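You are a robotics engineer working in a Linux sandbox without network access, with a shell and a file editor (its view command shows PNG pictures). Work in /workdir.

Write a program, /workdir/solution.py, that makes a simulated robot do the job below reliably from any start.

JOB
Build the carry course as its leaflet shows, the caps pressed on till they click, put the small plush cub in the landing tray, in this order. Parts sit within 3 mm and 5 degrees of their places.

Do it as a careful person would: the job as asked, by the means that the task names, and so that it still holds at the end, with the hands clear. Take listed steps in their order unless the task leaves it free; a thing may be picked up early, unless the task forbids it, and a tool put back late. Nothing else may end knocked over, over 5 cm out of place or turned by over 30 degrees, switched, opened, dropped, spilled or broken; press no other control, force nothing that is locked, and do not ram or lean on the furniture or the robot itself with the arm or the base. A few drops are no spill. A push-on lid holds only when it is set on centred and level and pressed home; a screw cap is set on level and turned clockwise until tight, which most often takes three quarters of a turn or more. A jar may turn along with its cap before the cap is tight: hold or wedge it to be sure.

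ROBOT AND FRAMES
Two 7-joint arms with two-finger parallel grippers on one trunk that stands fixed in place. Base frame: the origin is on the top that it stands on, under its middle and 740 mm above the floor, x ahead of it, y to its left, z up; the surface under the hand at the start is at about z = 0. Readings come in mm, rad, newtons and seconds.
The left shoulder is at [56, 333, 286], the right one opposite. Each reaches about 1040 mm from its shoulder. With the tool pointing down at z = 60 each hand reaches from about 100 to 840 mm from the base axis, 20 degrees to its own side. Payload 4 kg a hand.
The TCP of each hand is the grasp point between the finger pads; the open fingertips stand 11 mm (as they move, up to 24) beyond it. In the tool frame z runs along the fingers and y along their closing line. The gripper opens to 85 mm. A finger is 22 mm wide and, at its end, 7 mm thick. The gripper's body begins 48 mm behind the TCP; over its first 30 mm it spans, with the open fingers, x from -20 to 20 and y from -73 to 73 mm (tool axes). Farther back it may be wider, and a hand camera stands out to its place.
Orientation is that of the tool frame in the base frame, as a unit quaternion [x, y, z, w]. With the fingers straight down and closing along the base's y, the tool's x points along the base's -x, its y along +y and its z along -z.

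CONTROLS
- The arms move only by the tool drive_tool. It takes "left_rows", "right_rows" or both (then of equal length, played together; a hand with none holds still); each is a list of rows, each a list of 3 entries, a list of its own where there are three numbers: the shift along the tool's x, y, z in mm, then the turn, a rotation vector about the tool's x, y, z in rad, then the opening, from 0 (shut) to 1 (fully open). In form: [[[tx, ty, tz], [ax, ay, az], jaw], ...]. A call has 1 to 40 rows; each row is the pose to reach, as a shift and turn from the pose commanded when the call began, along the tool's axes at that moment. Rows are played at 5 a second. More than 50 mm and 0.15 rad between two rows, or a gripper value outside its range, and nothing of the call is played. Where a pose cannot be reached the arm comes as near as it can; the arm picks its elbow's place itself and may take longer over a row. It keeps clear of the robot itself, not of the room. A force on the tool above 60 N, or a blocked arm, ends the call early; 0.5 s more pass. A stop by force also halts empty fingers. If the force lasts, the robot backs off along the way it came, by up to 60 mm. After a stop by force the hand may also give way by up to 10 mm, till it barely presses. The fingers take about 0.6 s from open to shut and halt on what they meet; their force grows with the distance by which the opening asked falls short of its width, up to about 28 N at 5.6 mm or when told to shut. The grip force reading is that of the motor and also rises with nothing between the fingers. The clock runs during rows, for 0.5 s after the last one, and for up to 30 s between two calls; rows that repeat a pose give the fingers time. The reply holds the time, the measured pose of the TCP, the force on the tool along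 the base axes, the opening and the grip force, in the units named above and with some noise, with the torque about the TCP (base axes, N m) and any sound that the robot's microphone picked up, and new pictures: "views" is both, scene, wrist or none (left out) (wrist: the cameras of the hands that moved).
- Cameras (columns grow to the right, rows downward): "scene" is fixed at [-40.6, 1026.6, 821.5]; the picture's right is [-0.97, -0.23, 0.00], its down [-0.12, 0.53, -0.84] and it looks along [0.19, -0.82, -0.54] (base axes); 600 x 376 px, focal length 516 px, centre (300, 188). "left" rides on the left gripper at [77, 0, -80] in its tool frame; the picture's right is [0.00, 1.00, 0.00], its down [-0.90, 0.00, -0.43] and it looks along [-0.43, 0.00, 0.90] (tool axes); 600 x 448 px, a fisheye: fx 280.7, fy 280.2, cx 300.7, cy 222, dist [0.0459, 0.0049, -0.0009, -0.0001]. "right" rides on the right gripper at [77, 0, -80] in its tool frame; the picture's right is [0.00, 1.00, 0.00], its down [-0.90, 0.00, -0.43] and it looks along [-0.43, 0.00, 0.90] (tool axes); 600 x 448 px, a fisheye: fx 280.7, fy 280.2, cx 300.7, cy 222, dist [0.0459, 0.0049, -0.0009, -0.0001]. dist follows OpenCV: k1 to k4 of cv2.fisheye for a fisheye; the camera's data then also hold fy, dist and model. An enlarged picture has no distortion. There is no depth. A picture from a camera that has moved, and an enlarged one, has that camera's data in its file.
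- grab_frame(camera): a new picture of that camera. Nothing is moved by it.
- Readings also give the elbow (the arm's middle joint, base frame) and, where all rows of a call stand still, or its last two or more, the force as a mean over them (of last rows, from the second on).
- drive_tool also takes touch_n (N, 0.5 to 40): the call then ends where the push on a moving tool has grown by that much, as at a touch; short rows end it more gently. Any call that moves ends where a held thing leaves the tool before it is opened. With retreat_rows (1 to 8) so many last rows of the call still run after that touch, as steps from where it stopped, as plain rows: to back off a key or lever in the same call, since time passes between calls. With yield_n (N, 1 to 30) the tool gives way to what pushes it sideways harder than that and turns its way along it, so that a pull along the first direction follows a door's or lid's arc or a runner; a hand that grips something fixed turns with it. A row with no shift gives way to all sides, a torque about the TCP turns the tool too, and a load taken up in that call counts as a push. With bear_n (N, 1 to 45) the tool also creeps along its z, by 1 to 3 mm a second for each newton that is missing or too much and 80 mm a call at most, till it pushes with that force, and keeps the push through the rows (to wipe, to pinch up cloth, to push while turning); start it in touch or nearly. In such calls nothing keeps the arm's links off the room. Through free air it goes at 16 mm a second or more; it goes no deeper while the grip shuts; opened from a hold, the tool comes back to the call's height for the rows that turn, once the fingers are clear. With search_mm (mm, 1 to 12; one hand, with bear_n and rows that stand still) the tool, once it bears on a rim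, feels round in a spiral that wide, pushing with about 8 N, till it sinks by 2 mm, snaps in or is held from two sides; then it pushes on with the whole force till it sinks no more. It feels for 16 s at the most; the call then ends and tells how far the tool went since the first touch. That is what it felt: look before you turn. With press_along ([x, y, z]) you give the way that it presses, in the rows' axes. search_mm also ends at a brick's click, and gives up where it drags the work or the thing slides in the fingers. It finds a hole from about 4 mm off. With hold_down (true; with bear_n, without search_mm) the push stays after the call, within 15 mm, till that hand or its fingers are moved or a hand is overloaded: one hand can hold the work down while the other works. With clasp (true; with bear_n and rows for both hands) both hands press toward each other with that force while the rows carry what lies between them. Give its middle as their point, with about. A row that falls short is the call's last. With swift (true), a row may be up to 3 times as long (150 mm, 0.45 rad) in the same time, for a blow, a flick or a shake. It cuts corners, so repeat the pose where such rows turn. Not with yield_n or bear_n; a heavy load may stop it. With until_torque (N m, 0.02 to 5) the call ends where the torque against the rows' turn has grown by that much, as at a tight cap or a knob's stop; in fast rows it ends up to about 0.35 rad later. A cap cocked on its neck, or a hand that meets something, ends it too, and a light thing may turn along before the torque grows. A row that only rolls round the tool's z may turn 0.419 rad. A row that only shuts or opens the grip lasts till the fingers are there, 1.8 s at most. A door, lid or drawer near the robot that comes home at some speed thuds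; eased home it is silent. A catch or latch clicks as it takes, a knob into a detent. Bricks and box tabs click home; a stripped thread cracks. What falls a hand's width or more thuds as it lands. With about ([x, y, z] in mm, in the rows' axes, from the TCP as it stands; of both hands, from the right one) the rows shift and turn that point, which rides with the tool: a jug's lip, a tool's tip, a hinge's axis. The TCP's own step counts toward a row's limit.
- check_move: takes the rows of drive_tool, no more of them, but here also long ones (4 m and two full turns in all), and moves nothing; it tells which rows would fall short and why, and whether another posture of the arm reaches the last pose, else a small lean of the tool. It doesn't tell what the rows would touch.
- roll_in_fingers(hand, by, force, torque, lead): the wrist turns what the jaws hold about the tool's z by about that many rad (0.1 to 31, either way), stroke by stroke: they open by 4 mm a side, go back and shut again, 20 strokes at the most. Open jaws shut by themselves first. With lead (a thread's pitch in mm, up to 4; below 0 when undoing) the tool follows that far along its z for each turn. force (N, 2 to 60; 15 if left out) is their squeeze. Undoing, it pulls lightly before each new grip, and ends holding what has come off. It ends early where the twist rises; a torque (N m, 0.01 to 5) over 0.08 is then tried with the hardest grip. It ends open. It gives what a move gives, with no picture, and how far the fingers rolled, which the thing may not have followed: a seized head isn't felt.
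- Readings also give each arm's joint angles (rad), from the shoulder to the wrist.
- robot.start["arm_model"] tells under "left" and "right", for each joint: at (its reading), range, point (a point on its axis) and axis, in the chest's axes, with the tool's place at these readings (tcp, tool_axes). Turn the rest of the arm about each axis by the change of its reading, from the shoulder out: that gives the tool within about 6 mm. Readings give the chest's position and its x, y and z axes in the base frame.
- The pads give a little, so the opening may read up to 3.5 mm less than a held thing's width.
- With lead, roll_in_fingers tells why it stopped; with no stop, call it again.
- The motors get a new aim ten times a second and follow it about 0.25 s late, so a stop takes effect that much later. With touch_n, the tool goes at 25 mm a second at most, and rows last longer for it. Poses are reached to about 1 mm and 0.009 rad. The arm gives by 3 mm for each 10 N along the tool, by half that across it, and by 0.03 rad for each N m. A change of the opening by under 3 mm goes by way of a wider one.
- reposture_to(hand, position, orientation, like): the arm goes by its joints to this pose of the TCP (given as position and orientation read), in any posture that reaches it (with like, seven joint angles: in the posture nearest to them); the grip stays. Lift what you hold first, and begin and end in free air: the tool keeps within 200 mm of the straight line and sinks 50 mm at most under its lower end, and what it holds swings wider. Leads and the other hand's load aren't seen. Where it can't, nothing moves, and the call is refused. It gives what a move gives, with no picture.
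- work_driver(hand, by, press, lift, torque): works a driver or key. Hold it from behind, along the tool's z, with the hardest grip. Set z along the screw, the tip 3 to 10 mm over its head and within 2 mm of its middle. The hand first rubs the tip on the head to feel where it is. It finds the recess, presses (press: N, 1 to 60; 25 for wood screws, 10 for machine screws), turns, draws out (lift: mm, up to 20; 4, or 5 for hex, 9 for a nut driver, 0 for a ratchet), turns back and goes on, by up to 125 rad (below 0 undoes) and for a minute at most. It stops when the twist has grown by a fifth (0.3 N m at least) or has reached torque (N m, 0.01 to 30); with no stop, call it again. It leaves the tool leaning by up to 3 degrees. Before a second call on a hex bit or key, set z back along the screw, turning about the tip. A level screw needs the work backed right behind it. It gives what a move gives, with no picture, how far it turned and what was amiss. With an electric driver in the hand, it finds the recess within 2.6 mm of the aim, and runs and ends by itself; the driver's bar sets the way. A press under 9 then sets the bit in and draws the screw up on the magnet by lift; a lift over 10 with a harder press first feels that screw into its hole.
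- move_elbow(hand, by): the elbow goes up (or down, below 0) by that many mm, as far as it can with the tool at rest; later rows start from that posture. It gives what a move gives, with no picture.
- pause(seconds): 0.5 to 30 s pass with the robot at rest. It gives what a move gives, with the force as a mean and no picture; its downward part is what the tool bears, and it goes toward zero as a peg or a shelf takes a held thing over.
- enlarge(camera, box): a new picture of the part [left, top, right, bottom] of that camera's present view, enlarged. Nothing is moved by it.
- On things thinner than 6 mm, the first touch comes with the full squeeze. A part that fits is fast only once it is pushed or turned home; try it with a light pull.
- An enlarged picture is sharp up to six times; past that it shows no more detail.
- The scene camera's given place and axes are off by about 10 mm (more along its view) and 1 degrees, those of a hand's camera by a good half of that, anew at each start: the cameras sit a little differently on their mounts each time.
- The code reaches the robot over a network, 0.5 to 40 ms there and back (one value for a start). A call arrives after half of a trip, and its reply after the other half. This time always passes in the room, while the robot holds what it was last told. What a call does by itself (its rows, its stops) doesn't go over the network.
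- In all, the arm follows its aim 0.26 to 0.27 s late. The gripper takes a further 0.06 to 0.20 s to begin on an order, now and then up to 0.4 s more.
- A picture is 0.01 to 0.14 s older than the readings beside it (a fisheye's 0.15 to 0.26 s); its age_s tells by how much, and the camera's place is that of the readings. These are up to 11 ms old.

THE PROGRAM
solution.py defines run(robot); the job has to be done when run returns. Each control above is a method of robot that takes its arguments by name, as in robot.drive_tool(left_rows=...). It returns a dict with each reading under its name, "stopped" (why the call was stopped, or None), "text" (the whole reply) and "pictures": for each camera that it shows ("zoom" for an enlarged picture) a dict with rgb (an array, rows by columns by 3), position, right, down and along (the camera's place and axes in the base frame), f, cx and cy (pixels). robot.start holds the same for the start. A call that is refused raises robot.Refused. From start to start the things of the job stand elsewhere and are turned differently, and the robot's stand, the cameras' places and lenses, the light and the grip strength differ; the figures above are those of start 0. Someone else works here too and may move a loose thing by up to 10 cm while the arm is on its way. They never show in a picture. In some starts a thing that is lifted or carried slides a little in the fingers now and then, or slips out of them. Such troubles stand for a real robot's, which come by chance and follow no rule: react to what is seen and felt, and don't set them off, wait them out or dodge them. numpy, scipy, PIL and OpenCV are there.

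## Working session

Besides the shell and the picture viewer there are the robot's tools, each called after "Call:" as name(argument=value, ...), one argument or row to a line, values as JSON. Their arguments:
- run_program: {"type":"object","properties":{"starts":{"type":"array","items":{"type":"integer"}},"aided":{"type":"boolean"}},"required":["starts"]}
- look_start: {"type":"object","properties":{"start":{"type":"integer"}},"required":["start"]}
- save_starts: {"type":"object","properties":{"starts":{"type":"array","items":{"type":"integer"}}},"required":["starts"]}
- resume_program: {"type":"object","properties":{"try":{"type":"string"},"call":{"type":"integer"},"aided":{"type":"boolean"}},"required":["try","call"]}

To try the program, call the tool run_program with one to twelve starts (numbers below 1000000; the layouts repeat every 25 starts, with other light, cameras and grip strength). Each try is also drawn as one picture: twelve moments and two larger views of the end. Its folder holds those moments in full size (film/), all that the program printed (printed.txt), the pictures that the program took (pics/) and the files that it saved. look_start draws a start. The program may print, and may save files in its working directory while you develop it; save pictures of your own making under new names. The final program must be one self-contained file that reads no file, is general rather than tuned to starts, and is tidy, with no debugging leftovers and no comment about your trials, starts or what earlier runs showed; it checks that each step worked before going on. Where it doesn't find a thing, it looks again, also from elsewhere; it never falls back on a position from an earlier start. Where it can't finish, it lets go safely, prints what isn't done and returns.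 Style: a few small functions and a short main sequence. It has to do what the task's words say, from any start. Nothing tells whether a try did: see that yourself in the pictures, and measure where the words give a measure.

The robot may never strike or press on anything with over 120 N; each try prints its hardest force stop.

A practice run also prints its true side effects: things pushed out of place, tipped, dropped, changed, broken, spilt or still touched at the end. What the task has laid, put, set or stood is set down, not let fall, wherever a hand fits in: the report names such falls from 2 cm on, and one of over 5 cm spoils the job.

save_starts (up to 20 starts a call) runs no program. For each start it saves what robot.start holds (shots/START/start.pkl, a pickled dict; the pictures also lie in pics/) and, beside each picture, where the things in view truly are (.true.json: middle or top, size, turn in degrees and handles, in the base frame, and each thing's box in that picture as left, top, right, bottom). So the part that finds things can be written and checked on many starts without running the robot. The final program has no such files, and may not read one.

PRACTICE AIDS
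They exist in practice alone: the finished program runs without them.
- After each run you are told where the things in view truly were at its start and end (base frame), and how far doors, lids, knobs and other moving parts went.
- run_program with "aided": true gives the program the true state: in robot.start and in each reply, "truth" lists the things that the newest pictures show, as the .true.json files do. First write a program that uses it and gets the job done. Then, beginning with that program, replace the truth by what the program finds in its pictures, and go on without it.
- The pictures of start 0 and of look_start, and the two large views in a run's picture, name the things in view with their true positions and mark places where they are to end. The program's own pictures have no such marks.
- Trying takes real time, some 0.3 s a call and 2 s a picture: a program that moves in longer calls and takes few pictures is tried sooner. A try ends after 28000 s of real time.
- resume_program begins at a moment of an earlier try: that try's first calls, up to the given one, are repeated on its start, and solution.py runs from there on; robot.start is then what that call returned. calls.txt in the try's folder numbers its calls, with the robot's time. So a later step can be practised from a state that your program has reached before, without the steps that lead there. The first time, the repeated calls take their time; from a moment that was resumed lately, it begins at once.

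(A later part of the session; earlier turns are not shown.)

Call:
run_program(
  starts=[1,5,7,8],
)

```text
start 1: the program ran to its end; ended at 207 s after 157 calls; force stops 0; side effects: none; picture: runs/013_start1/film.png
truly, at the start (base frame, mm): hurdle post middle [400.0, 322.0, 69.0], turned -90.0 degrees; hurdle post middle [400.0, 258.0, 69.0], turned -90.0 degrees; striped crossbar middle [274.0, 296.0, 6.0], turned 71.0 degrees; landing tray middle [302.0, -408.0, 17.0], turned -43.0 degrees; post cap middle [328.0, 365.0, 11.0], turned 172.0 degrees; post cap middle [464.0, 101.0, 11.0], turned -85.0 degrees; small plush cub middle [320.0, 122.0, 36.0]; landing tray top [302.0, -408.0, 4.0], turned -43.0 degrees; black lab book middle [630.0, 340.0, 7.0], turned -87.0 degrees; course leaflet middle [613.0, -22.0, 133.0], turned -91.0 degrees
truly, at the end (base frame, mm): hurdle post middle [400.0, 322.0, 69.0], turned -90.0 degrees; hurdle post middle [400.0, 258.0, 69.0], turned -90.0 degrees; striped crossbar middle [322.0, 253.0, 15.0], turned -124.0 degrees; landing tray middle [302.0, -408.0, 17.0], turned -43.0 degrees; post cap middle [347.0, 304.0, 11.0], turned 151.0 degrees; post cap middle [431.0, 57.0, 11.0], turned -58.0 degrees; small plush cub middle [341.0, 9.0, 36.0]; landing tray top [302.0, -408.0, 4.0], turned -43.0 degrees
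 y-0.0 t0.0) -> (463.3,101.8,0.0 y-0.0 t0.0) 1.0
[74 104s]    drive left {'touch_n': 6} [463.7, 102.6, 72.9] F [-1.1, 0.2, 0.3] gap 37.4  
[78 109s]    drive left {'touch_n': 4} [463.0, 102.4, 26.4] F [-0.6, 0.1, -0.6] gap 37.4  
[80 110s] measure cap (463.3,101.8,0.0 y-0.0 t0.0) -> (463.7,101.9,0.0 y-0.0 t0.0) 0.78
[81 112s] gripped (463.2,102.4,26.5 y45.1 t0.3) 20.6 20.4 0.72
[83 116s]    drive left {} [427.2, 51.5, 138.7] F [0.5, 0.8, -0.1] gap 51.4  thud
[83 116s] dropped cap (433.5,60.0,103.4 y34.4 t0.2) None thud
[89 125s] offers [('left', 60, 4.9)]
[90 125s] chosen left 4.92 (330.3,366.3,28.0 y-165.0 t0.0) (262.0,0.9,161.0 y134.7 t0.0) 37
[94 130s]    drive left {'touch_n': 8} [329.5, 364.8, 88.9] F [-0.5, 0.7, 0.2] gap 37.1  
[96 132s] measure cap (330.3,366.3,0.0 y-0.0 t0.0) -> (327.8,365.6,0.0 y-0.0 t0.0) 1.0
[97 133s]    drive left {'touch_n': 6} [327.5, 365.6, 72.9] F [-0.1, 0.0, -0.6] gap 37.1  
[98 136s]    drive left {'touch_n': 4} [327.1, 365.9, 28.1] F [1.4, 0.3, -0.9] gap 37.1  
[100 137s] measure cap (327.8,365.6,0.0 y-0.0 t0.0) -> (327.5,365.4,0.0 y-0.0 t0.0) 0.79
[101 138s] gripped (327.4,365.9,28.3 y-164.8 t0.3) 20.6 21.0 -0.46
[103 142s] dropped cap (355.4,283.4,87.9 y-15.2 t0.2) None None
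[109 148s] offers [('left', 4, 10.8)]
[110 148s] chosen left 10.84 (264.5,301.9,27.8 y160.8 t12.0) (307.9,0.7,148.8 y179.7 t12.0) 38
[114 153s]    drive left {'touch_n': 8} [274.8, 298.0, 88.1] F [0.3, 0.6, 0.1] gap 38.5  
[116 154s] measure crossbar (275.9,297.9,0.0 y160.8 t0.0) -> (274.1,296.2,0.0 y161.1 t0.0) 0.95
[117 155s]    drive left {'touch_n': 6} [271.1, 296.9, 72.7] F [-0.3, -0.4, 0.4] gap 38.5  
[118 158s]    drive left {'touch_n': 4} [262.4, 300.7, 27.1] F [0.4, -0.4, -1.0] gap 38.5  
[120 159s] measure crossbar (274.1,296.2,0.0 y161.1 t0.0) -> (273.6,296.2,0.0 y161.1 t0.0) 0.98
[121 160s] gripped (262.6,300.5,27.3 y160.9 t12.0) 21.9 21.0 -0.49
[123 164s] dropped crossbar (311.2,251.0,109.4 y164.9 t0.0) None None
[129 171s] offers [('left', 60, 5.0)]
[130 171s] chosen left 5.04 (322.3,117.1,48.0 y96.0 t0.0) (319.4,-136.4,52.0 y89.7 t0.0) 85
[134 175s]    drive left {'touch_n': 8} [322.6, 116.6, 133.9] F [-0.1, 0.1, -0.6] gap 85.4  
[137 179s]    drive left {'touch_n': 6} [323.8, 111.0, 118.0] F [1.0, -0.4, 0.3] gap 85.4  
[138 183s]    drive left {'touch_n': 4} [322.4, 110.6, 48.8] F [0.8, 0.6, 0.1] gap 85.4  
[141 186s] gripped (322.9,110.3,48.8 y101.9 t0.2) 23.7 3.3 -3.53
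[143 190s] dropped cub (340.4,38.9,75.5 y86.2 t0.1) None None

start 5: the program crashed; ended at 115 s after 85 calls; force stops 0; side effects: none; picture: runs/013_start5/film.png
truly, at the start (base frame, mm): hurdle post middle [400.0, 322.0, 69.0], turned -90.0 degrees; hurdle post middle [400.0, 258.0, 69.0], turned -90.0 degrees; striped crossbar middle [285.0, 349.0, 6.0], turned 16.0 degrees; landing tray middle [259.0, -415.0, 17.0], turned 9.0 degrees; post cap middle [83.0, 182.0, 11.0], turned 63.0 degrees; post cap middle [154.0, 363.0, 11.0], turned 167.0 degrees; small plush cub middle [320.0, 122.0, 36.0]; landing tray top [259.0, -415.0, 4.0], turned 9.0 degrees; course leaflet middle [532.0, -41.0, 133.0], turned -90.0 degrees; black lab book middle [630.0, 340.0, 7.0], turned -87.0 degrees
truly, at the end (base frame, mm): hurdle post middle [400.0, 322.0, 69.0], turned -90.0 degrees; hurdle post middle [400.0, 258.0, 69.0], turned -90.0 degrees; striped crossbar middle [285.0, 349.0, 6.0], turned 16.0 degrees; landing tray middle [259.0, -415.0, 17.0], turned 9.0 degrees; post cap middle [134.0, 107.0, 11.0], turned 59.0 degrees; post cap middle [154.0, 363.0, 11.0], turned 167.0 degrees; small plush cub middle [320.0, 122.0, 36.0]; landing tray top [259.0, -415.0, 4.0], turned 9.0 degrees; course leaflet middle [532.0, -41.0, 133.0], turned -90.0 degrees
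ve left {'touch_n': 8} [326.8, 73.2, 199.4] F [0.5, 0.0, 0.0] gap 84.9  
[28 40s] calibrated left (320.8,-0.0,0.0 y-0.1 t0.0) 0.9 [2.35, 0.29, -1.85, -12.44, -0.73, -2.93, -2.05] [1.46, 1.36, 1.38]
[35 48s]   first post holder (405.0,288.0,0.0 y90.0 t0.0) (406.4,277.5,31.7 y90.5 t8.1) 0.74
[39 53s]   second (399.1,289.5,6.8 y89.8 t9.4) 0.66
[39 53s] located post holder (399.1,289.5,6.8 y89.8 t9.4) 0.66 False
[41 55s] sight crossbar (286.9,350.0,0.0 y105.7 t0.0)
[41 55s] sight cap (83.7,183.3,0.0 y-0.0 t0.0)
[41 55s] sight cub (321.0,126.0,16.0 y96.0 t0.0)
[41 55s] offers [('left', 60, 1.0)]
[42 55s] chosen left 1.02 (415.3,258.9,106.0 y-90.2 t9.4) (378.8,-0.1,112.0 y119.9 t0.0) 38
[46 63s]    drive left {'touch_n': 8} [430.1, 259.8, 189.8] F [0.5, 0.5, -0.6] gap 37.6  
[48 64s] measure post (399.7,257.5,11.3 y89.8 t9.4) -> (399.3,256.4,11.3 y89.8 t9.4) 0.24
the post is no longer where it was
[50 68s]    drive left {'touch_n': 15} [436.4, 261.2, 239.3] F [0.3, -0.8, 0.1] gap 51.8  
[50 68s] offers [('left', 60, 1.0)]
[54 75s] chosen left 1.01 (415.3,258.9,106.0 y-90.2 t9.4) (262.8,0.0,112.0 y119.9 t0.0) 38
[58 80s]    drive left {'touch_n': 8} [428.8, 259.4, 189.8] F [-0.6, 0.2, 0.6] gap 37.5  
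[60 82s] measure post (399.7,257.5,11.3 y89.8 t9.4) -> (400.1,256.5,11.3 y89.8 t9.4) 0.25
the post is no longer where it was
[62 85s]    drive left {'touch_n': 15} [437.0, 260.4, 239.2] F [0.3, -0.6, 1.0] gap 51.7  
[62 85s] offers [('left', 60, 7.5)]
[66 92s] chosen left 7.53 (86.6,178.4,30.4 y120.0 t24.0) (381.7,-5.0,163.4 y119.9 t24.0) 37
[70 97s]    drive left {'touch_n': 8} [99.2, 159.2, 84.3] F [-1.0, 0.9, 0.6] gap 36.9  
[72 98s] measure cap (83.7,183.3,0.0 y-0.0 t0.0) -> (83.8,181.6,0.0 y-0.0 t0.0) 1.0
[73 100s]    drive left {'touch_n': 6} [96.1, 161.2, 71.4] F [-0.4, 0.3, 0.1] gap 36.9  
[74 102s]    drive left {'touch_n': 4} [86.0, 176.6, 30.8] F [-0.2, 0.6, -0.5] gap 36.9  
[76 104s] measure cap (83.8,181.6,0.0 y-0.0 t0.0) -> (83.5,181.5,0.0 y-0.0 t0.0) 0.75
[77 105s] gripped (86.0,176.4,30.9 y120.0 t23.9) 20.7 22.4 0.42
[79 109s] dropped cap (143.2,101.5,88.3 y-0.0 t0.1) None None
Traceback (most recent call last):
  File "solution.py", line 1124, in run
    th=b.waiting(kind)[0]
       ~~~~~~~~~~~~~~~^^^
IndexError: list index out of range

start 7: the program crashed; ended at 148 s after 110 calls; force stops 0; side effects: none; picture: runs/013_start7/film.png
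truly, at the start (base frame, mm): hurdle post middle [400.0, 322.0, 69.0], turned -90.0 degrees; hurdle post middle [400.0, 258.0, 69.0], turned -90.0 degrees; striped crossbar middle [312.0, 361.0, 6.0], turned -10.0 degrees; landing tray middle [317.0, -364.0, 17.0], turned 70.0 degrees; post cap middle [450.0, 242.0, 11.0], turned -94.0 degrees; post cap middle [443.0, 97.0, 11.0], turned -65.0 degrees; small plush cub middle [320.0, 122.0, 36.0]; landing tray top [317.0, -364.0, 4.0], turned 70.0 degrees; course leaflet middle [638.0, -68.0, 133.0], turned -92.0 degrees; black lab book middle [630.0, 340.0, 7.0], turned -87.0 degrees
truly, at the end (base frame, mm): hurdle post middle [400.0, 322.0, 69.0], turned -90.0 degrees; hurdle post middle [400.0, 258.0, 69.0], turned -90.0 degrees; striped crossbar middle [312.0, 361.0, 6.0], turned -10.0 degrees; landing tray middle [317.0, -364.0, 17.0], turned 70.0 degrees; post cap middle [469.0, 239.0, 11.0], turned -102.0 degrees; post cap middle [374.0, -1.0, 51.0], turned -121.0 degrees; small plush cub middle [320.0, 122.0, 36.0]; landing tray top [317.0, -364.0, 4.0], turned 70.0 degrees; black lab book middle [630.0, 340.0, 7.0], turned -87.0 degrees; course leaflet middle [638.0, -68.0, 133.0], turned -92.0 degrees
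drive left {'touch_n': 8} [443.8, 96.8, 90.5] F [0.5, -0.5, -0.1] gap 36.8  
[72 102s] measure cap (444.0,97.9,0.0 y-0.0 t0.0) -> (443.4,97.5,0.0 y-0.0 t0.0) 1.0
[73 103s]    drive left {'touch_n': 6} [442.8, 96.9, 73.4] F [0.1, -0.3, -0.5] gap 36.8  
[76 108s]    drive left {'touch_n': 4} [443.3, 97.5, 27.2] F [0.0, -0.2, 0.3] gap 36.8  
[78 109s] measure cap (443.4,97.5,0.0 y-0.0 t0.0) -> (443.3,97.4,0.0 y-0.0 t0.0) 0.81
[79 110s] gripped (443.5,97.4,27.6 y179.9 t0.2) 20.9 22.1 -0.04
[81 115s]    drive left {} [378.5, -1.2, 199.7] F [-0.4, -0.6, 0.0] gap 50.6  thud
[81 115s] dropped cap (378.6,0.5,172.0 y-60.1 t0.0) None thud
[86 122s] offers [('left', 60, 9.0)]
[87 122s] chosen left 9.02 (459.4,244.9,29.9 y180.0 t36.0) (266.7,-6.4,162.9 y119.9 t36.0) 37
[91 127s]    drive left {'touch_n': 8} [494.6, 241.9, 77.1] F [-0.4, 0.7, 0.0] gap 37.0  
[93 128s] measure cap (451.2,244.9,0.0 y-0.0 t0.0) -> (450.8,242.2,0.0 y-0.0 t0.0) 0.96
[94 129s]    drive left {'touch_n': 6} [485.6, 241.3, 66.0] F [-0.4, 0.6, 0.2] gap 37.0  
[98 135s]    drive left {'touch_n': 4} [458.9, 242.9, 29.7] F [0.1, -0.5, 0.7] gap 37.0  
[100 136s] measure cap (450.8,242.2,0.0 y-0.0 t0.0) -> (450.5,242.0,0.0 y-0.0 t0.0) 0.92
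[101 137s] gripped (458.9,243.1,29.5 y179.9 t36.0) 21.1 23.0 -1.07
[103 140s]    drive left {} [479.1, 241.0, 187.1] F [0.3, 0.2, 0.3] gap 51.3  thud
[103 140s] dropped cap (469.4,242.9,123.7 y0.1 t0.1) None thud
the left arm did not get through
[105 143s] offers [('left', 59, 8.7)]
the left arm did not get through
[107 145s] offers [('left', 60, 5.0)]
the left arm did not get through
Traceback (most recent call last):
  File "solution.py", line 1134, in run
    b.go_to(*lo); a.look()
    ~~~~~~~^^^^^
  File "solution.py", line 742, in go_to
    self.arms[side].go_high(downward(x, y, HIGH, yaw))
    ~~~~~~~~~~~~~~~~~~~~~~~^^^^^^^^^^^^^^^^^^^^^^^^^^^
  File "solution.py", line 672, in go_high
    self.move(rise, 40)
    ~~~~~~~~~^^^^^^^^^^
  File "solution.py", line 574, in move
    return self.drive(between(self.aim, pose, step), **touch)
           ~~~~~~~~~~^^^^^^^^^^^^^^^^^^^^^^^^^^^^^^^^^^^^^^^^
  File "solution.py", line 570, in drive
    raise Trouble(f"the {self.side} arm did not get through")
<run_path>.Trouble: the left arm did not get through

start 8: the program ran to its end; ended at 215 s after 153 calls; force stops 0; side effects: none; picture: runs/013_start8/film.png
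truly, at the start (base frame, mm): hurdle post middle [400.0, 322.0, 69.0], turned -90.0 degrees; hurdle post middle [400.0, 258.0, 69.0], turned -90.0 degrees; striped crossbar middle [216.0, 320.0, 6.0], turned -162.0 degrees; landing tray middle [353.0, -361.0, 17.0], turned 62.0 degrees; post cap middle [343.0, 258.0, 11.0], turned 18.0 degrees; post cap middle [300.0, 307.0, 11.0], turned -125.0 degrees; small plush cub middle [320.0, 122.0, 36.0]; landing tray top [353.0, -361.0, 4.0], turned 62.0 degrees; course leaflet middle [599.0, -30.0, 133.0], turned -89.0 degrees; black lab book middle [630.0, 340.0, 7.0], turned -87.0 degrees
truly, at the end (base frame, mm): hurdle post middle [400.0, 322.0, 69.0], turned -90.0 degrees; hurdle post middle [400.0, 258.0, 69.0], turned -90.0 degrees; striped crossbar middle [320.0, 6.0, 46.0], turned 98.0 degrees; landing tray middle [353.0, -361.0, 17.0], turned 62.0 degrees; post cap middle [357.0, 230.0, 11.0], turned 22.0 degrees; post cap middle [481.0, 177.0, 10.0], turned 79.0 degrees; small plush cub middle [334.0, -62.0, 36.0]; landing tray top [353.0, -361.0, 4.0], turned 62.0 degrees
touch_n': 4} [342.8, 258.9, 28.0] F [0.3, -0.2, -0.5] gap 36.9  
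[76 109s] measure cap (342.7,258.7,0.0 y-0.0 t0.0) -> (342.9,259.1,0.0 y-0.0 t0.0) 0.69
[77 110s] gripped (342.8,258.9,28.2 y135.2 t0.2) 20.8 22.4 0.2
[79 113s]    drive left {} [368.9, 204.4, 143.8] F [0.6, 0.1, 0.2] gap 50.7  thud
[79 113s] dropped cap (356.8,232.9,103.6 y-0.2 t0.2) None thud
[85 122s] offers [('left', 60, 5.8)]
[86 122s] chosen left 5.84 (302.5,311.3,29.8 y-120.0 t12.0) (263.3,-2.1,162.8 y119.9 t12.0) 37
[90 129s]    drive left {'touch_n': 8} [307.1, 323.5, 89.8] F [-0.1, 0.9, -0.5] gap 37.3  
[92 130s] measure cap (301.1,308.7,0.0 y-0.0 t0.0) -> (299.5,307.6,0.0 y-0.0 t0.0) 0.99
[93 132s]    drive left {'touch_n': 6} [305.2, 318.3, 74.4] F [0.3, 0.5, 0.5] gap 37.3  
[94 134s]    drive left {'touch_n': 4} [301.2, 309.4, 29.1] F [0.0, -0.3, 0.3] gap 37.3  
[96 136s] measure cap (299.5,307.6,0.0 y-0.0 t0.0) -> (299.4,307.5,0.0 y-0.0 t0.0) 0.81
[97 137s] gripped (300.9,309.3,29.3 y-119.9 t12.1) 21.3 22.3 0.38
[99 142s]    drive left {} [322.5, 117.2, 173.6] F [1.3, -0.9, 1.3] gap 50.6  thud
[99 142s] dropped cap (324.9,137.8,139.8 y-70.7 t0.1) None thud
[105 148s] offers [('left', 38, 13.0)]
[106 148s] chosen left 13.04 (220.1,314.0,27.9 y-71.8 t36.0) (311.6,0.4,148.9 y179.9 t36.0) 38
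[111 155s]    drive left {'touch_n': 8} [230.7, 280.6, 75.1] F [-0.1, 0.4, 0.0] gap 37.7  
[113 156s] measure crossbar (217.5,321.8,0.0 y108.2 t0.0) -> (216.0,319.9,0.0 y108.2 t0.0) 1.0
[114 158s]    drive left {'touch_n': 6} [226.2, 287.1, 63.7] F [-0.8, 0.4, 0.2] gap 37.7  
[115 160s]    drive left {'touch_n': 4} [218.5, 311.7, 27.6] F [-0.2, 1.0, 1.3] gap 37.7  
[117 162s] measure crossbar (216.0,319.9,0.0 y108.2 t0.0) -> (216.2,319.8,0.0 y108.2 t0.0) 0.98
[118 163s] gripped (218.6,311.6,27.7 y-72.0 t35.9) 21.9 22.4 -0.27
[120 169s]    drive left {} [311.9, 0.1, 199.6] F [-0.2, 0.4, -0.5] gap 50.7  thud
[120 169s] dropped crossbar (319.8,0.4,172.0 y-0.1 t0.0) None thud
[125 177s] offers [('left', 60, 5.0)]
[126 177s] chosen left 5.03 (322.3,114.1,48.0 y96.0 t0.0) (319.5,-136.6,52.0 y89.9 t0.0) 85
[130 182s]    drive left {'touch_n': 8} [322.8, 114.2, 132.9] F [-0.2, 0.0, -0.8] gap 84.6  
[133 185s]    drive left {'touch_n': 6} [319.8, 111.6, 117.6] F [-0.5, 0.1, 0.2] gap 84.6  
[134 189s]    drive left {'touch_n': 4} [319.2, 111.0, 49.0] F [-0.1, 0.3, -0.6] gap 84.6  
[137 193s] gripped (319.3,111.0,49.2 y95.9 t0.3) 23.9 3.2 -1.3
[139 197s] dropped cub (334.4,-49.8,75.8 y89.9 t0.1) None None
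```

```bash
cd /workdir/dev; ls; wc -l p*.py; cat build.sh; cat p1_geometry.py p2_things.py
```

```text
ba.py
build.sh
cal0.pkl
cal1.pkl
col.py
core.py
dbg.py
ed.py
fk.py
m1.py
m2.py
m3.py
m4.py
p1_geometry.py
p2_things.py
p3_vision.py
p4_arm.py
p5_scene.py
p6_job.py
sheet.py
t1.py
t2.py
t3.py
t4.py
x0.py
x1.py
x2.py
x3.py
x4.py
x5.py
x6.py
x7.py
  104 p1_geometry.py
  192 p2_things.py
  212 p3_vision.py
  172 p4_arm.py
  222 p5_scene.py
  177 p6_job.py
 1079 total
#!/bin/bash
# usage: build.sh [final]
cd /workdir
if [ "$1" = final ]; then cat dev/p[1-9]_*.py | grep -v '#D$' > solution.py
else (cat dev/p[1-9]_*.py; echo; cat dev/dbg.py $1) > solution.py; fi
python3 -c "import solution" && wc -l solution.py
"""Build the carry course (posts, crossbar, caps, tray) and put the plush cub in the tray.

Both hand cameras are first calibrated on the board. Each part is then found in a picture,
gripped where the hand has most room, measured again in the fingers, lowered by touch and
checked in its seat. Lengths are in mm and angles in rad. Poses are 4 x 4 matrices; a part's
own frame lies in the middle of its underside, z up, x along its length.
"""
from contextlib import suppress
from dataclasses import dataclass
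from functools import cache
from itertools import chain, islice, product

import cv2
import numpy as np
from numpy.linalg import inv, norm
from scipy.spatial.transform import Rotation


class Trouble(Exception):
    """A step did not work out."""


# ---------------------------------------------------------------------------- geometry

def frame(place=(0, 0, 0), turn=(0, 0, 0)):
    pose = np.eye(4)
    pose[:3, :3] = cv2.Rodrigues(np.array(turn, float))[0]
    pose[:3, 3] = place
    return pose


def level(x=0, y=0, z=0, yaw=0):
    return frame((x, y, z), (0, 0, yaw))


def downward(x, y, z, yaw, tilt=0):
    """A tool pose with the fingers down, tilted about their closing line."""
    return level(x, y, z, yaw) @ frame(turn=(0, np.pi - tilt, 0))


def raised(pose, height):
    return level(z=height) @ pose


def backed(pose, distance):
    return pose @ level(z=-distance)


def apply(pose, points):
    return np.asarray(points, float) @ pose[:3, :3].T + pose[:3, 3]


def offset(start, end):
    """The shift and the turn from one pose to another, in the first one's axes."""
    step = inv(start) @ end
    return step[:3, 3], Rotation.from_matrix(step[:3, :3]).as_rotvec()


def apart(one, other):
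    return norm(one[:3, 3] - other[:3, 3])


def heading(pose):
    return np.arctan2(-pose[0, 1], pose[1, 1])


def wrapped(angle):
    return (angle + np.pi) % (2 * np.pi) - np.pi


def between(start, end, shift=40, turn=0.12):
    """Poses on the straight way to end, at most that far from each other."""
    way, swing = offset(start, end)
    count = int(max(norm(way) / shift, norm(swing) / turn)) + 1
    return [start @ frame(way * i / count, swing * i / count) for i in range(1, count + 1)]


def rings(profile, x=0, y=0):
    """Points on a turned body, given as (radius, height) pairs."""
    around = np.linspace(0, 2 * np.pi, 48, endpoint=False)
    return np.array([(x + r * np.cos(a), y + r * np.sin(a), z) for r, z in profile for a in around])


def block(xs, ys, zs, rounding=0):
    """Points on a block; its upright edges may be rounded off by that much more."""
    if not rounding:
        return np.array(list(product(xs, ys, zs)), float)
    return np.vstack([rings([(rounding, z) for z in zs], x, y) for x, y in product(xs, ys)])


def solid(centre, half, radius=0, turn=(0, 0, 0)):
    """Something to keep clear of: a box that is swollen by radius."""
    return frame(centre, turn), np.array(half, float), radius


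def room(poses, balls, solids):
    """How far a body of balls (x, y, z, radius) stays from the solids: a row for each of its poses."""
    places, halves, radii = (np.array(column) for column in zip(*solids))
    inward = (inv(places) @ np.array(poses)[:, None])[..., :3, :]
    beyond = abs(inward[..., :3] @ balls[:, :3].T + inward[..., 3:]) - halves[..., None]
    distance = np.sqrt((np.maximum(beyond, 0) ** 2).sum(2)) + np.minimum(beyond.max(2), 0)
    return (distance - balls[:, 3]).min(2) - radii


# ---------------------------------------------------------------------------- the things

@dataclass(eq=False)
class Kind:
    """What is known of one kind of thing."""
    name: str
    solids: list            # its bulk
    shapes: list = ()       # convex point clouds with their colours, for fitting its edges
    patches: list = ()      # (colour, x, y, half length, half width, weight), seen from above
    patch_height: float = 0
    yaws: tuple = (0,)      # the turns in which the patches are tried
    rests: tuple = (level(),)   # how it may lie where the patches show
    holds: list = ()        # (x, y, yaw) of the fingers on it
    tip_heights: tuple = ()
    openings: tuple = ()
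    shut: float = 0         # the opening that is asked for to hold it
    width: float = 0        # between the fingers that hold it
    release: float = 0      # the opening that lets it go in its seat
    depth: float = 0        # how far it slides into its seat
    alike: tuple = (0, np.pi)   # turns that leave it looking the same
    count: int = 1

    def points(self, pose):
        return apply(pose, np.vstack([cloud for cloud, _ in self.shapes]))


@dataclass(eq=False)
class Thing:
    kind: Kind
    pose: np.ndarray
    seated: bool = False

    def solids(self):
        return [(self.pose @ pose, half, radius) for pose, half, radius in self.kind.solids]


def turns(step, start=0, end=360):
    return tuple(np.radians(np.arange(start, end, step)))


def lying(middle, radius, yaw):
    """A turned part on its side, its own x pointing down."""
    return level(yaw=yaw) @ frame((-middle, 0, radius), (0, np.pi / 2, 0))


ROUND = turns(30)


BOARD = Kind(
    "board",
    solids=[solid((0, 0, 8), (90, 210, 8))]
    + [solid((x, 0, 14), (0, 0, 14), 14) for x in (-58, 58)]
    + [solid((x, -125, 16), (0, 0, 15), 4) for x in (-66, 66)],
    shapes=[(block((-90, 90), (-210, 210), (16,)), None),
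            (block((-42.2, 42.2), (63.2, 183), (16,), 14), "green"),
            (np.array([(-10.2, -28.5, 16), (10.2, -28.5, 16), (0, -45, 16)]), "dark")]
    + [(rings([(19.1, 16), (19.1, 17), (12.5, 40)], x), "dark") for x in (-58, 58)],
    patches=[("green", 0, 123, 54, 72, 0.6), ("wood", 0, -85, 88, 123, 0.6),
             ("wood", -73, 123, 15, 85, 0.1), ("wood", 73, 123, 15, 85, 0.1),
             ("wood", -100, 0, 8, 210, -0.2), ("wood", 100, 0, 8, 210, -0.2)],
    patch_height=16, yaws=turns(5))

HOLDER = Kind(
    "post holder",
    solids=[solid((0, 0, 10), (60, 21, 10))],
    shapes=[(block((-60, 60), (-21, 21), (20,)), None)],
    patches=[("wood", 0, 0, 58, 19, 1), ("wood", 0, -33, 58, 7, -0.5), ("wood", 0, 33, 58, 7, -0.5),
             ("wood", -70, 0, 6, 19, -0.2), ("wood", 70, 0, 6, 19, -0.2)],
    patch_height=16, yaws=turns(6, 0, 180))

LEAFLET = Kind(
    "leaflet",
    solids=[solid((48, 0, 133), (0, 225, 141), 5, (0, 0.35, 0)),
            solid((145, 0, 133), (0, 225, 141), 5, (0, -0.35, 0))],
    patches=[("white", 9, 0, 8, 205, 1), ("table", -12, 0, 9, 205, 0.3), ("white", -12, 0, 9, 205, -1),
             ("white", 9, -228, 8, 12, -0.2), ("white", 9, 228, 8, 12, -0.2)],
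    yaws=turns(2, -44, 46))

POST = Kind(
    "post",
    solids=[solid((0, 0, 65), (0, 0, 58), 8)],
    shapes=[(rings([(7.2, 0), (8, 0.8), (8, 105.2)]), None), (rings([(7.9, 105.4)]), None),
            (rings([(3.95, 106), (3.95, 129), (3, 130)]), None)],
    patches=[("streak", 0, 0, 50, 8, 2), ("streak", 0, -19, 50, 5, -0.4), ("streak", 0, 19, 50, 5, -0.4),
             ("streak", -95, 0, 12, 8, -0.5), ("streak", 95, 0, 12, 8, -0.5)],
    patch_height=10, yaws=turns(4, 0, 180),
    rests=[lying(middle, 8, yaw) for middle in (48, 60) for yaw in (0, np.pi)],
    holds=[(0, 0, yaw) for yaw in ROUND] + [(-8.5, 0, yaw) for yaw in (0, np.pi)],
    tip_heights=(72, 52), openings=(38, 26), width=16, release=36, depth=24, alike=ROUND, count=2)

BAR = Kind(
    "crossbar",
    solids=[solid((0, 0, 6), (75, 11, 6))],
    shapes=[(block((-75, 75), (-11, 11), (0, 12)), "striped")]
    + [(block((14 * s, 40 * s), (-11, 11), (12,)), "white") for s in (-1, 1)]
    + [(rings([(4.5, 12)], x), None) for x in (-58, 58)],
    patches=[("red", x, 0, 13, 9, 0.25) for x in (-57, 0, 57)]
    + [("white", x, 0, 11, 9, 0.2) for x in (-27, 27)]
    + [("red", x, 0, 9, 9, -0.3) for x in (-27, 27)],
    patch_height=10, yaws=turns(5, 0, 180),
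    holds=[(x, 0, yaw) for x in (0, -15, 15, -30, 30) for yaw in (0, np.pi)],
    tip_heights=(2,), openings=(38, 27), width=22, release=38, depth=25)

CAP = Kind(
    "cap",
    solids=[solid((0, 0, 11), (0, 0, 3), 11)],
    shapes=[(rings([(10.5, 0)] + [(4 + 6.5 * np.cos(a), 14.5 + 7.5 * np.sin(a)) for a in turns(15, 0, 91)]),
             "yellow")],
    patches=[("yellow", 0, 0, 8, 8, 1.2), ("yellow", 0, 0, 24, 24, -1)], patch_height=13,
    rests=[level(), frame((0, 0, 22), (np.pi, 0, 0))] + [lying(11, 10.5, yaw) for yaw in turns(45)],
    holds=[(0, 0, yaw) for yaw in turns(15)] + [(-6, 0, yaw) for yaw in (0, np.pi)],
    tip_heights=(4, 8), openings=(37, 27), width=21, release=37, depth=13, alike=ROUND, count=2)

TRAY = Kind(
    "tray",
    solids=[solid((0, 0, 2), (75, 54, 2)), solid((0, 0, 2), (13, 79, 2))]
    + [solid((x, 0, 17), (1.5, 54, 17)) for x in (-73.5, 73.5)]
    + [solid((0, y, 17), (75, 1.5, 17)) for y in (-52.5, 52.5)],
    shapes=[(np.vstack([block((-65.3, 65.3), (-43.6, 43.6), heights, rounding)
                        for heights, rounding in (((0,), 6), ((4, 33.8), 10))]), "orange")]
    + [(block((-13, 13), (54 * s, 78.5 * s), (4,)), "orange") for s in (-1, 1)]
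    + [(rings([(4.6, 4)], 0, y), None) for y in (-66, 66)],
    patches=[("orange", 0, 0, 72, 51, 1.6), ("orange", 0, 0, 92, 70, -1)],
    patch_height=22, yaws=turns(5, 0, 180),
    holds=[(x, y, yaw) for x in (-73.5, 73.5) for y in (0, -20, 20) for yaw in (-np.pi / 2, np.pi / 2)],
    tip_heights=(9,), openings=(26,), width=3, release=24, depth=18)

CUB = Kind(
    "cub",
    solids=[solid((-5, 0, 22), (25, 5, 0), 27), solid((17, 0, 15), (5, 30, 0), 14)],
    patches=[("white", -27, 0, 18, 18, 0.5), ("blue", 15, 0, 11, 30, 0.7), ("white", 42, 0, 8, 17, 0.2),
             ("blue", -25, 0, 18, 30, -0.3)],
    patch_height=28, yaws=turns(6),
    holds=[(-12, 0, yaw) for yaw in (0, np.pi)], tip_heights=(8, 16), openings=(85, 68),
    shut=22, width=22, release=64, depth=30)

# Places in the board's frame and in the holder's.
POST_SEATS = [level(x, 0, 16) for x in (58, -58)]
BAR_SEAT = level(0, 0, 121)
CAP_SEATS = [level(x, 0, 133) for x in (58, -58)]
TRAY_SEAT = level(0, -125, 16, np.pi / 2)
CUB_SEAT = raised(TRAY_SEAT, 4)
HOLDER_HOLES = [level(x, 0, 4) for x in (-32, 32)]

# The robot's own columns, and its camera mast with foot and bracket.
ROBOT_SOLIDS = [solid((60, y, z), (0, 0, half), radius) for y in (-330, 330)
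                for z, half, radius in ((80, 120, 48), (270, 20, 68))] + [
    solid((0, 0, 20), (0, 0, 20), 52), solid((-5, 0, 95), (78, 26, 16)),
    solid((-75, 0, 500), (0, 0, 420), 25, (0, -0.2, 0))]
TABLE = solid((0, 0, -50), (2000, 2000, 50))
BOOKS = solid((0, 0, -36), (2000, 2000, 50))        # the height of what else may lie on it


WIDE_OPEN = 85


@cache
def hand_balls(opening):
    """The hand and the wrist as balls in the tool frame, the bulky ones with a margin."""
    balls = [(0, 0, -95, 46), (0, 0, -130, 50), (0, 0, -170, 55), (0, 0, -215, 55), (0, 0, -260, 55),
             (0, 0, -310, 68), (85, 0, -93, 32), (55, 0, -105, 24), (-45, 0, -110, 36),
             (60, -25, -160, 34), (60, 25, -160, 34)]
    for side in (-1, 1):
        pad = side * opening / 2
        for x, (z, thick) in product((-11, 0, 11), ((24, 7), (18, 7), (12, 7), (4, 11), (-5, 16), (-14, 22))):
            balls += [(x, pad, z, 0), (x, pad + side * thick, z, 0)]
        balls += [(0, pad + side * 14, -30, 20), (0, side * (40 + 0.15 * opening), -60, 25)]
    return np.array(balls, float)


def hand_shapes(gap):
    """The parts of the hand that its camera sees, as convex clouds in the tool frame."""
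    tip = 23 - 12 * (gap / WIDE_OPEN) ** 3
    shapes = [block((-20, 20), (-45, 45), (-56, -78))]
    for side in (-1, 1):
        pad = side * (gap / 2 - 0.4)
        shapes += [block((-11, 11), (pad, pad + 8 * side), (tip, tip - 38)),
                   np.vstack([block((-11, 11), (pad + 2 * side, pad + 18 * side), (tip - 24, tip - 38)),
                              block((-18, 18), (12 * side, (45 + gap / 5) * side), (-56,))])]
    return shapes


def loaded_balls(kind, grip):
    """The same for a hand that holds a part."""
    balls = list(hand_balls(kind.width))
    for pose, half, radius in kind.solids:
        spread = [np.linspace(-h, h, int(h / 8) + 1 + (h > 0)) for h in half]
        balls += [(*point, radius) for point in apply(inv(grip) @ pose, block(*spread))]
    return np.array(balls)
```

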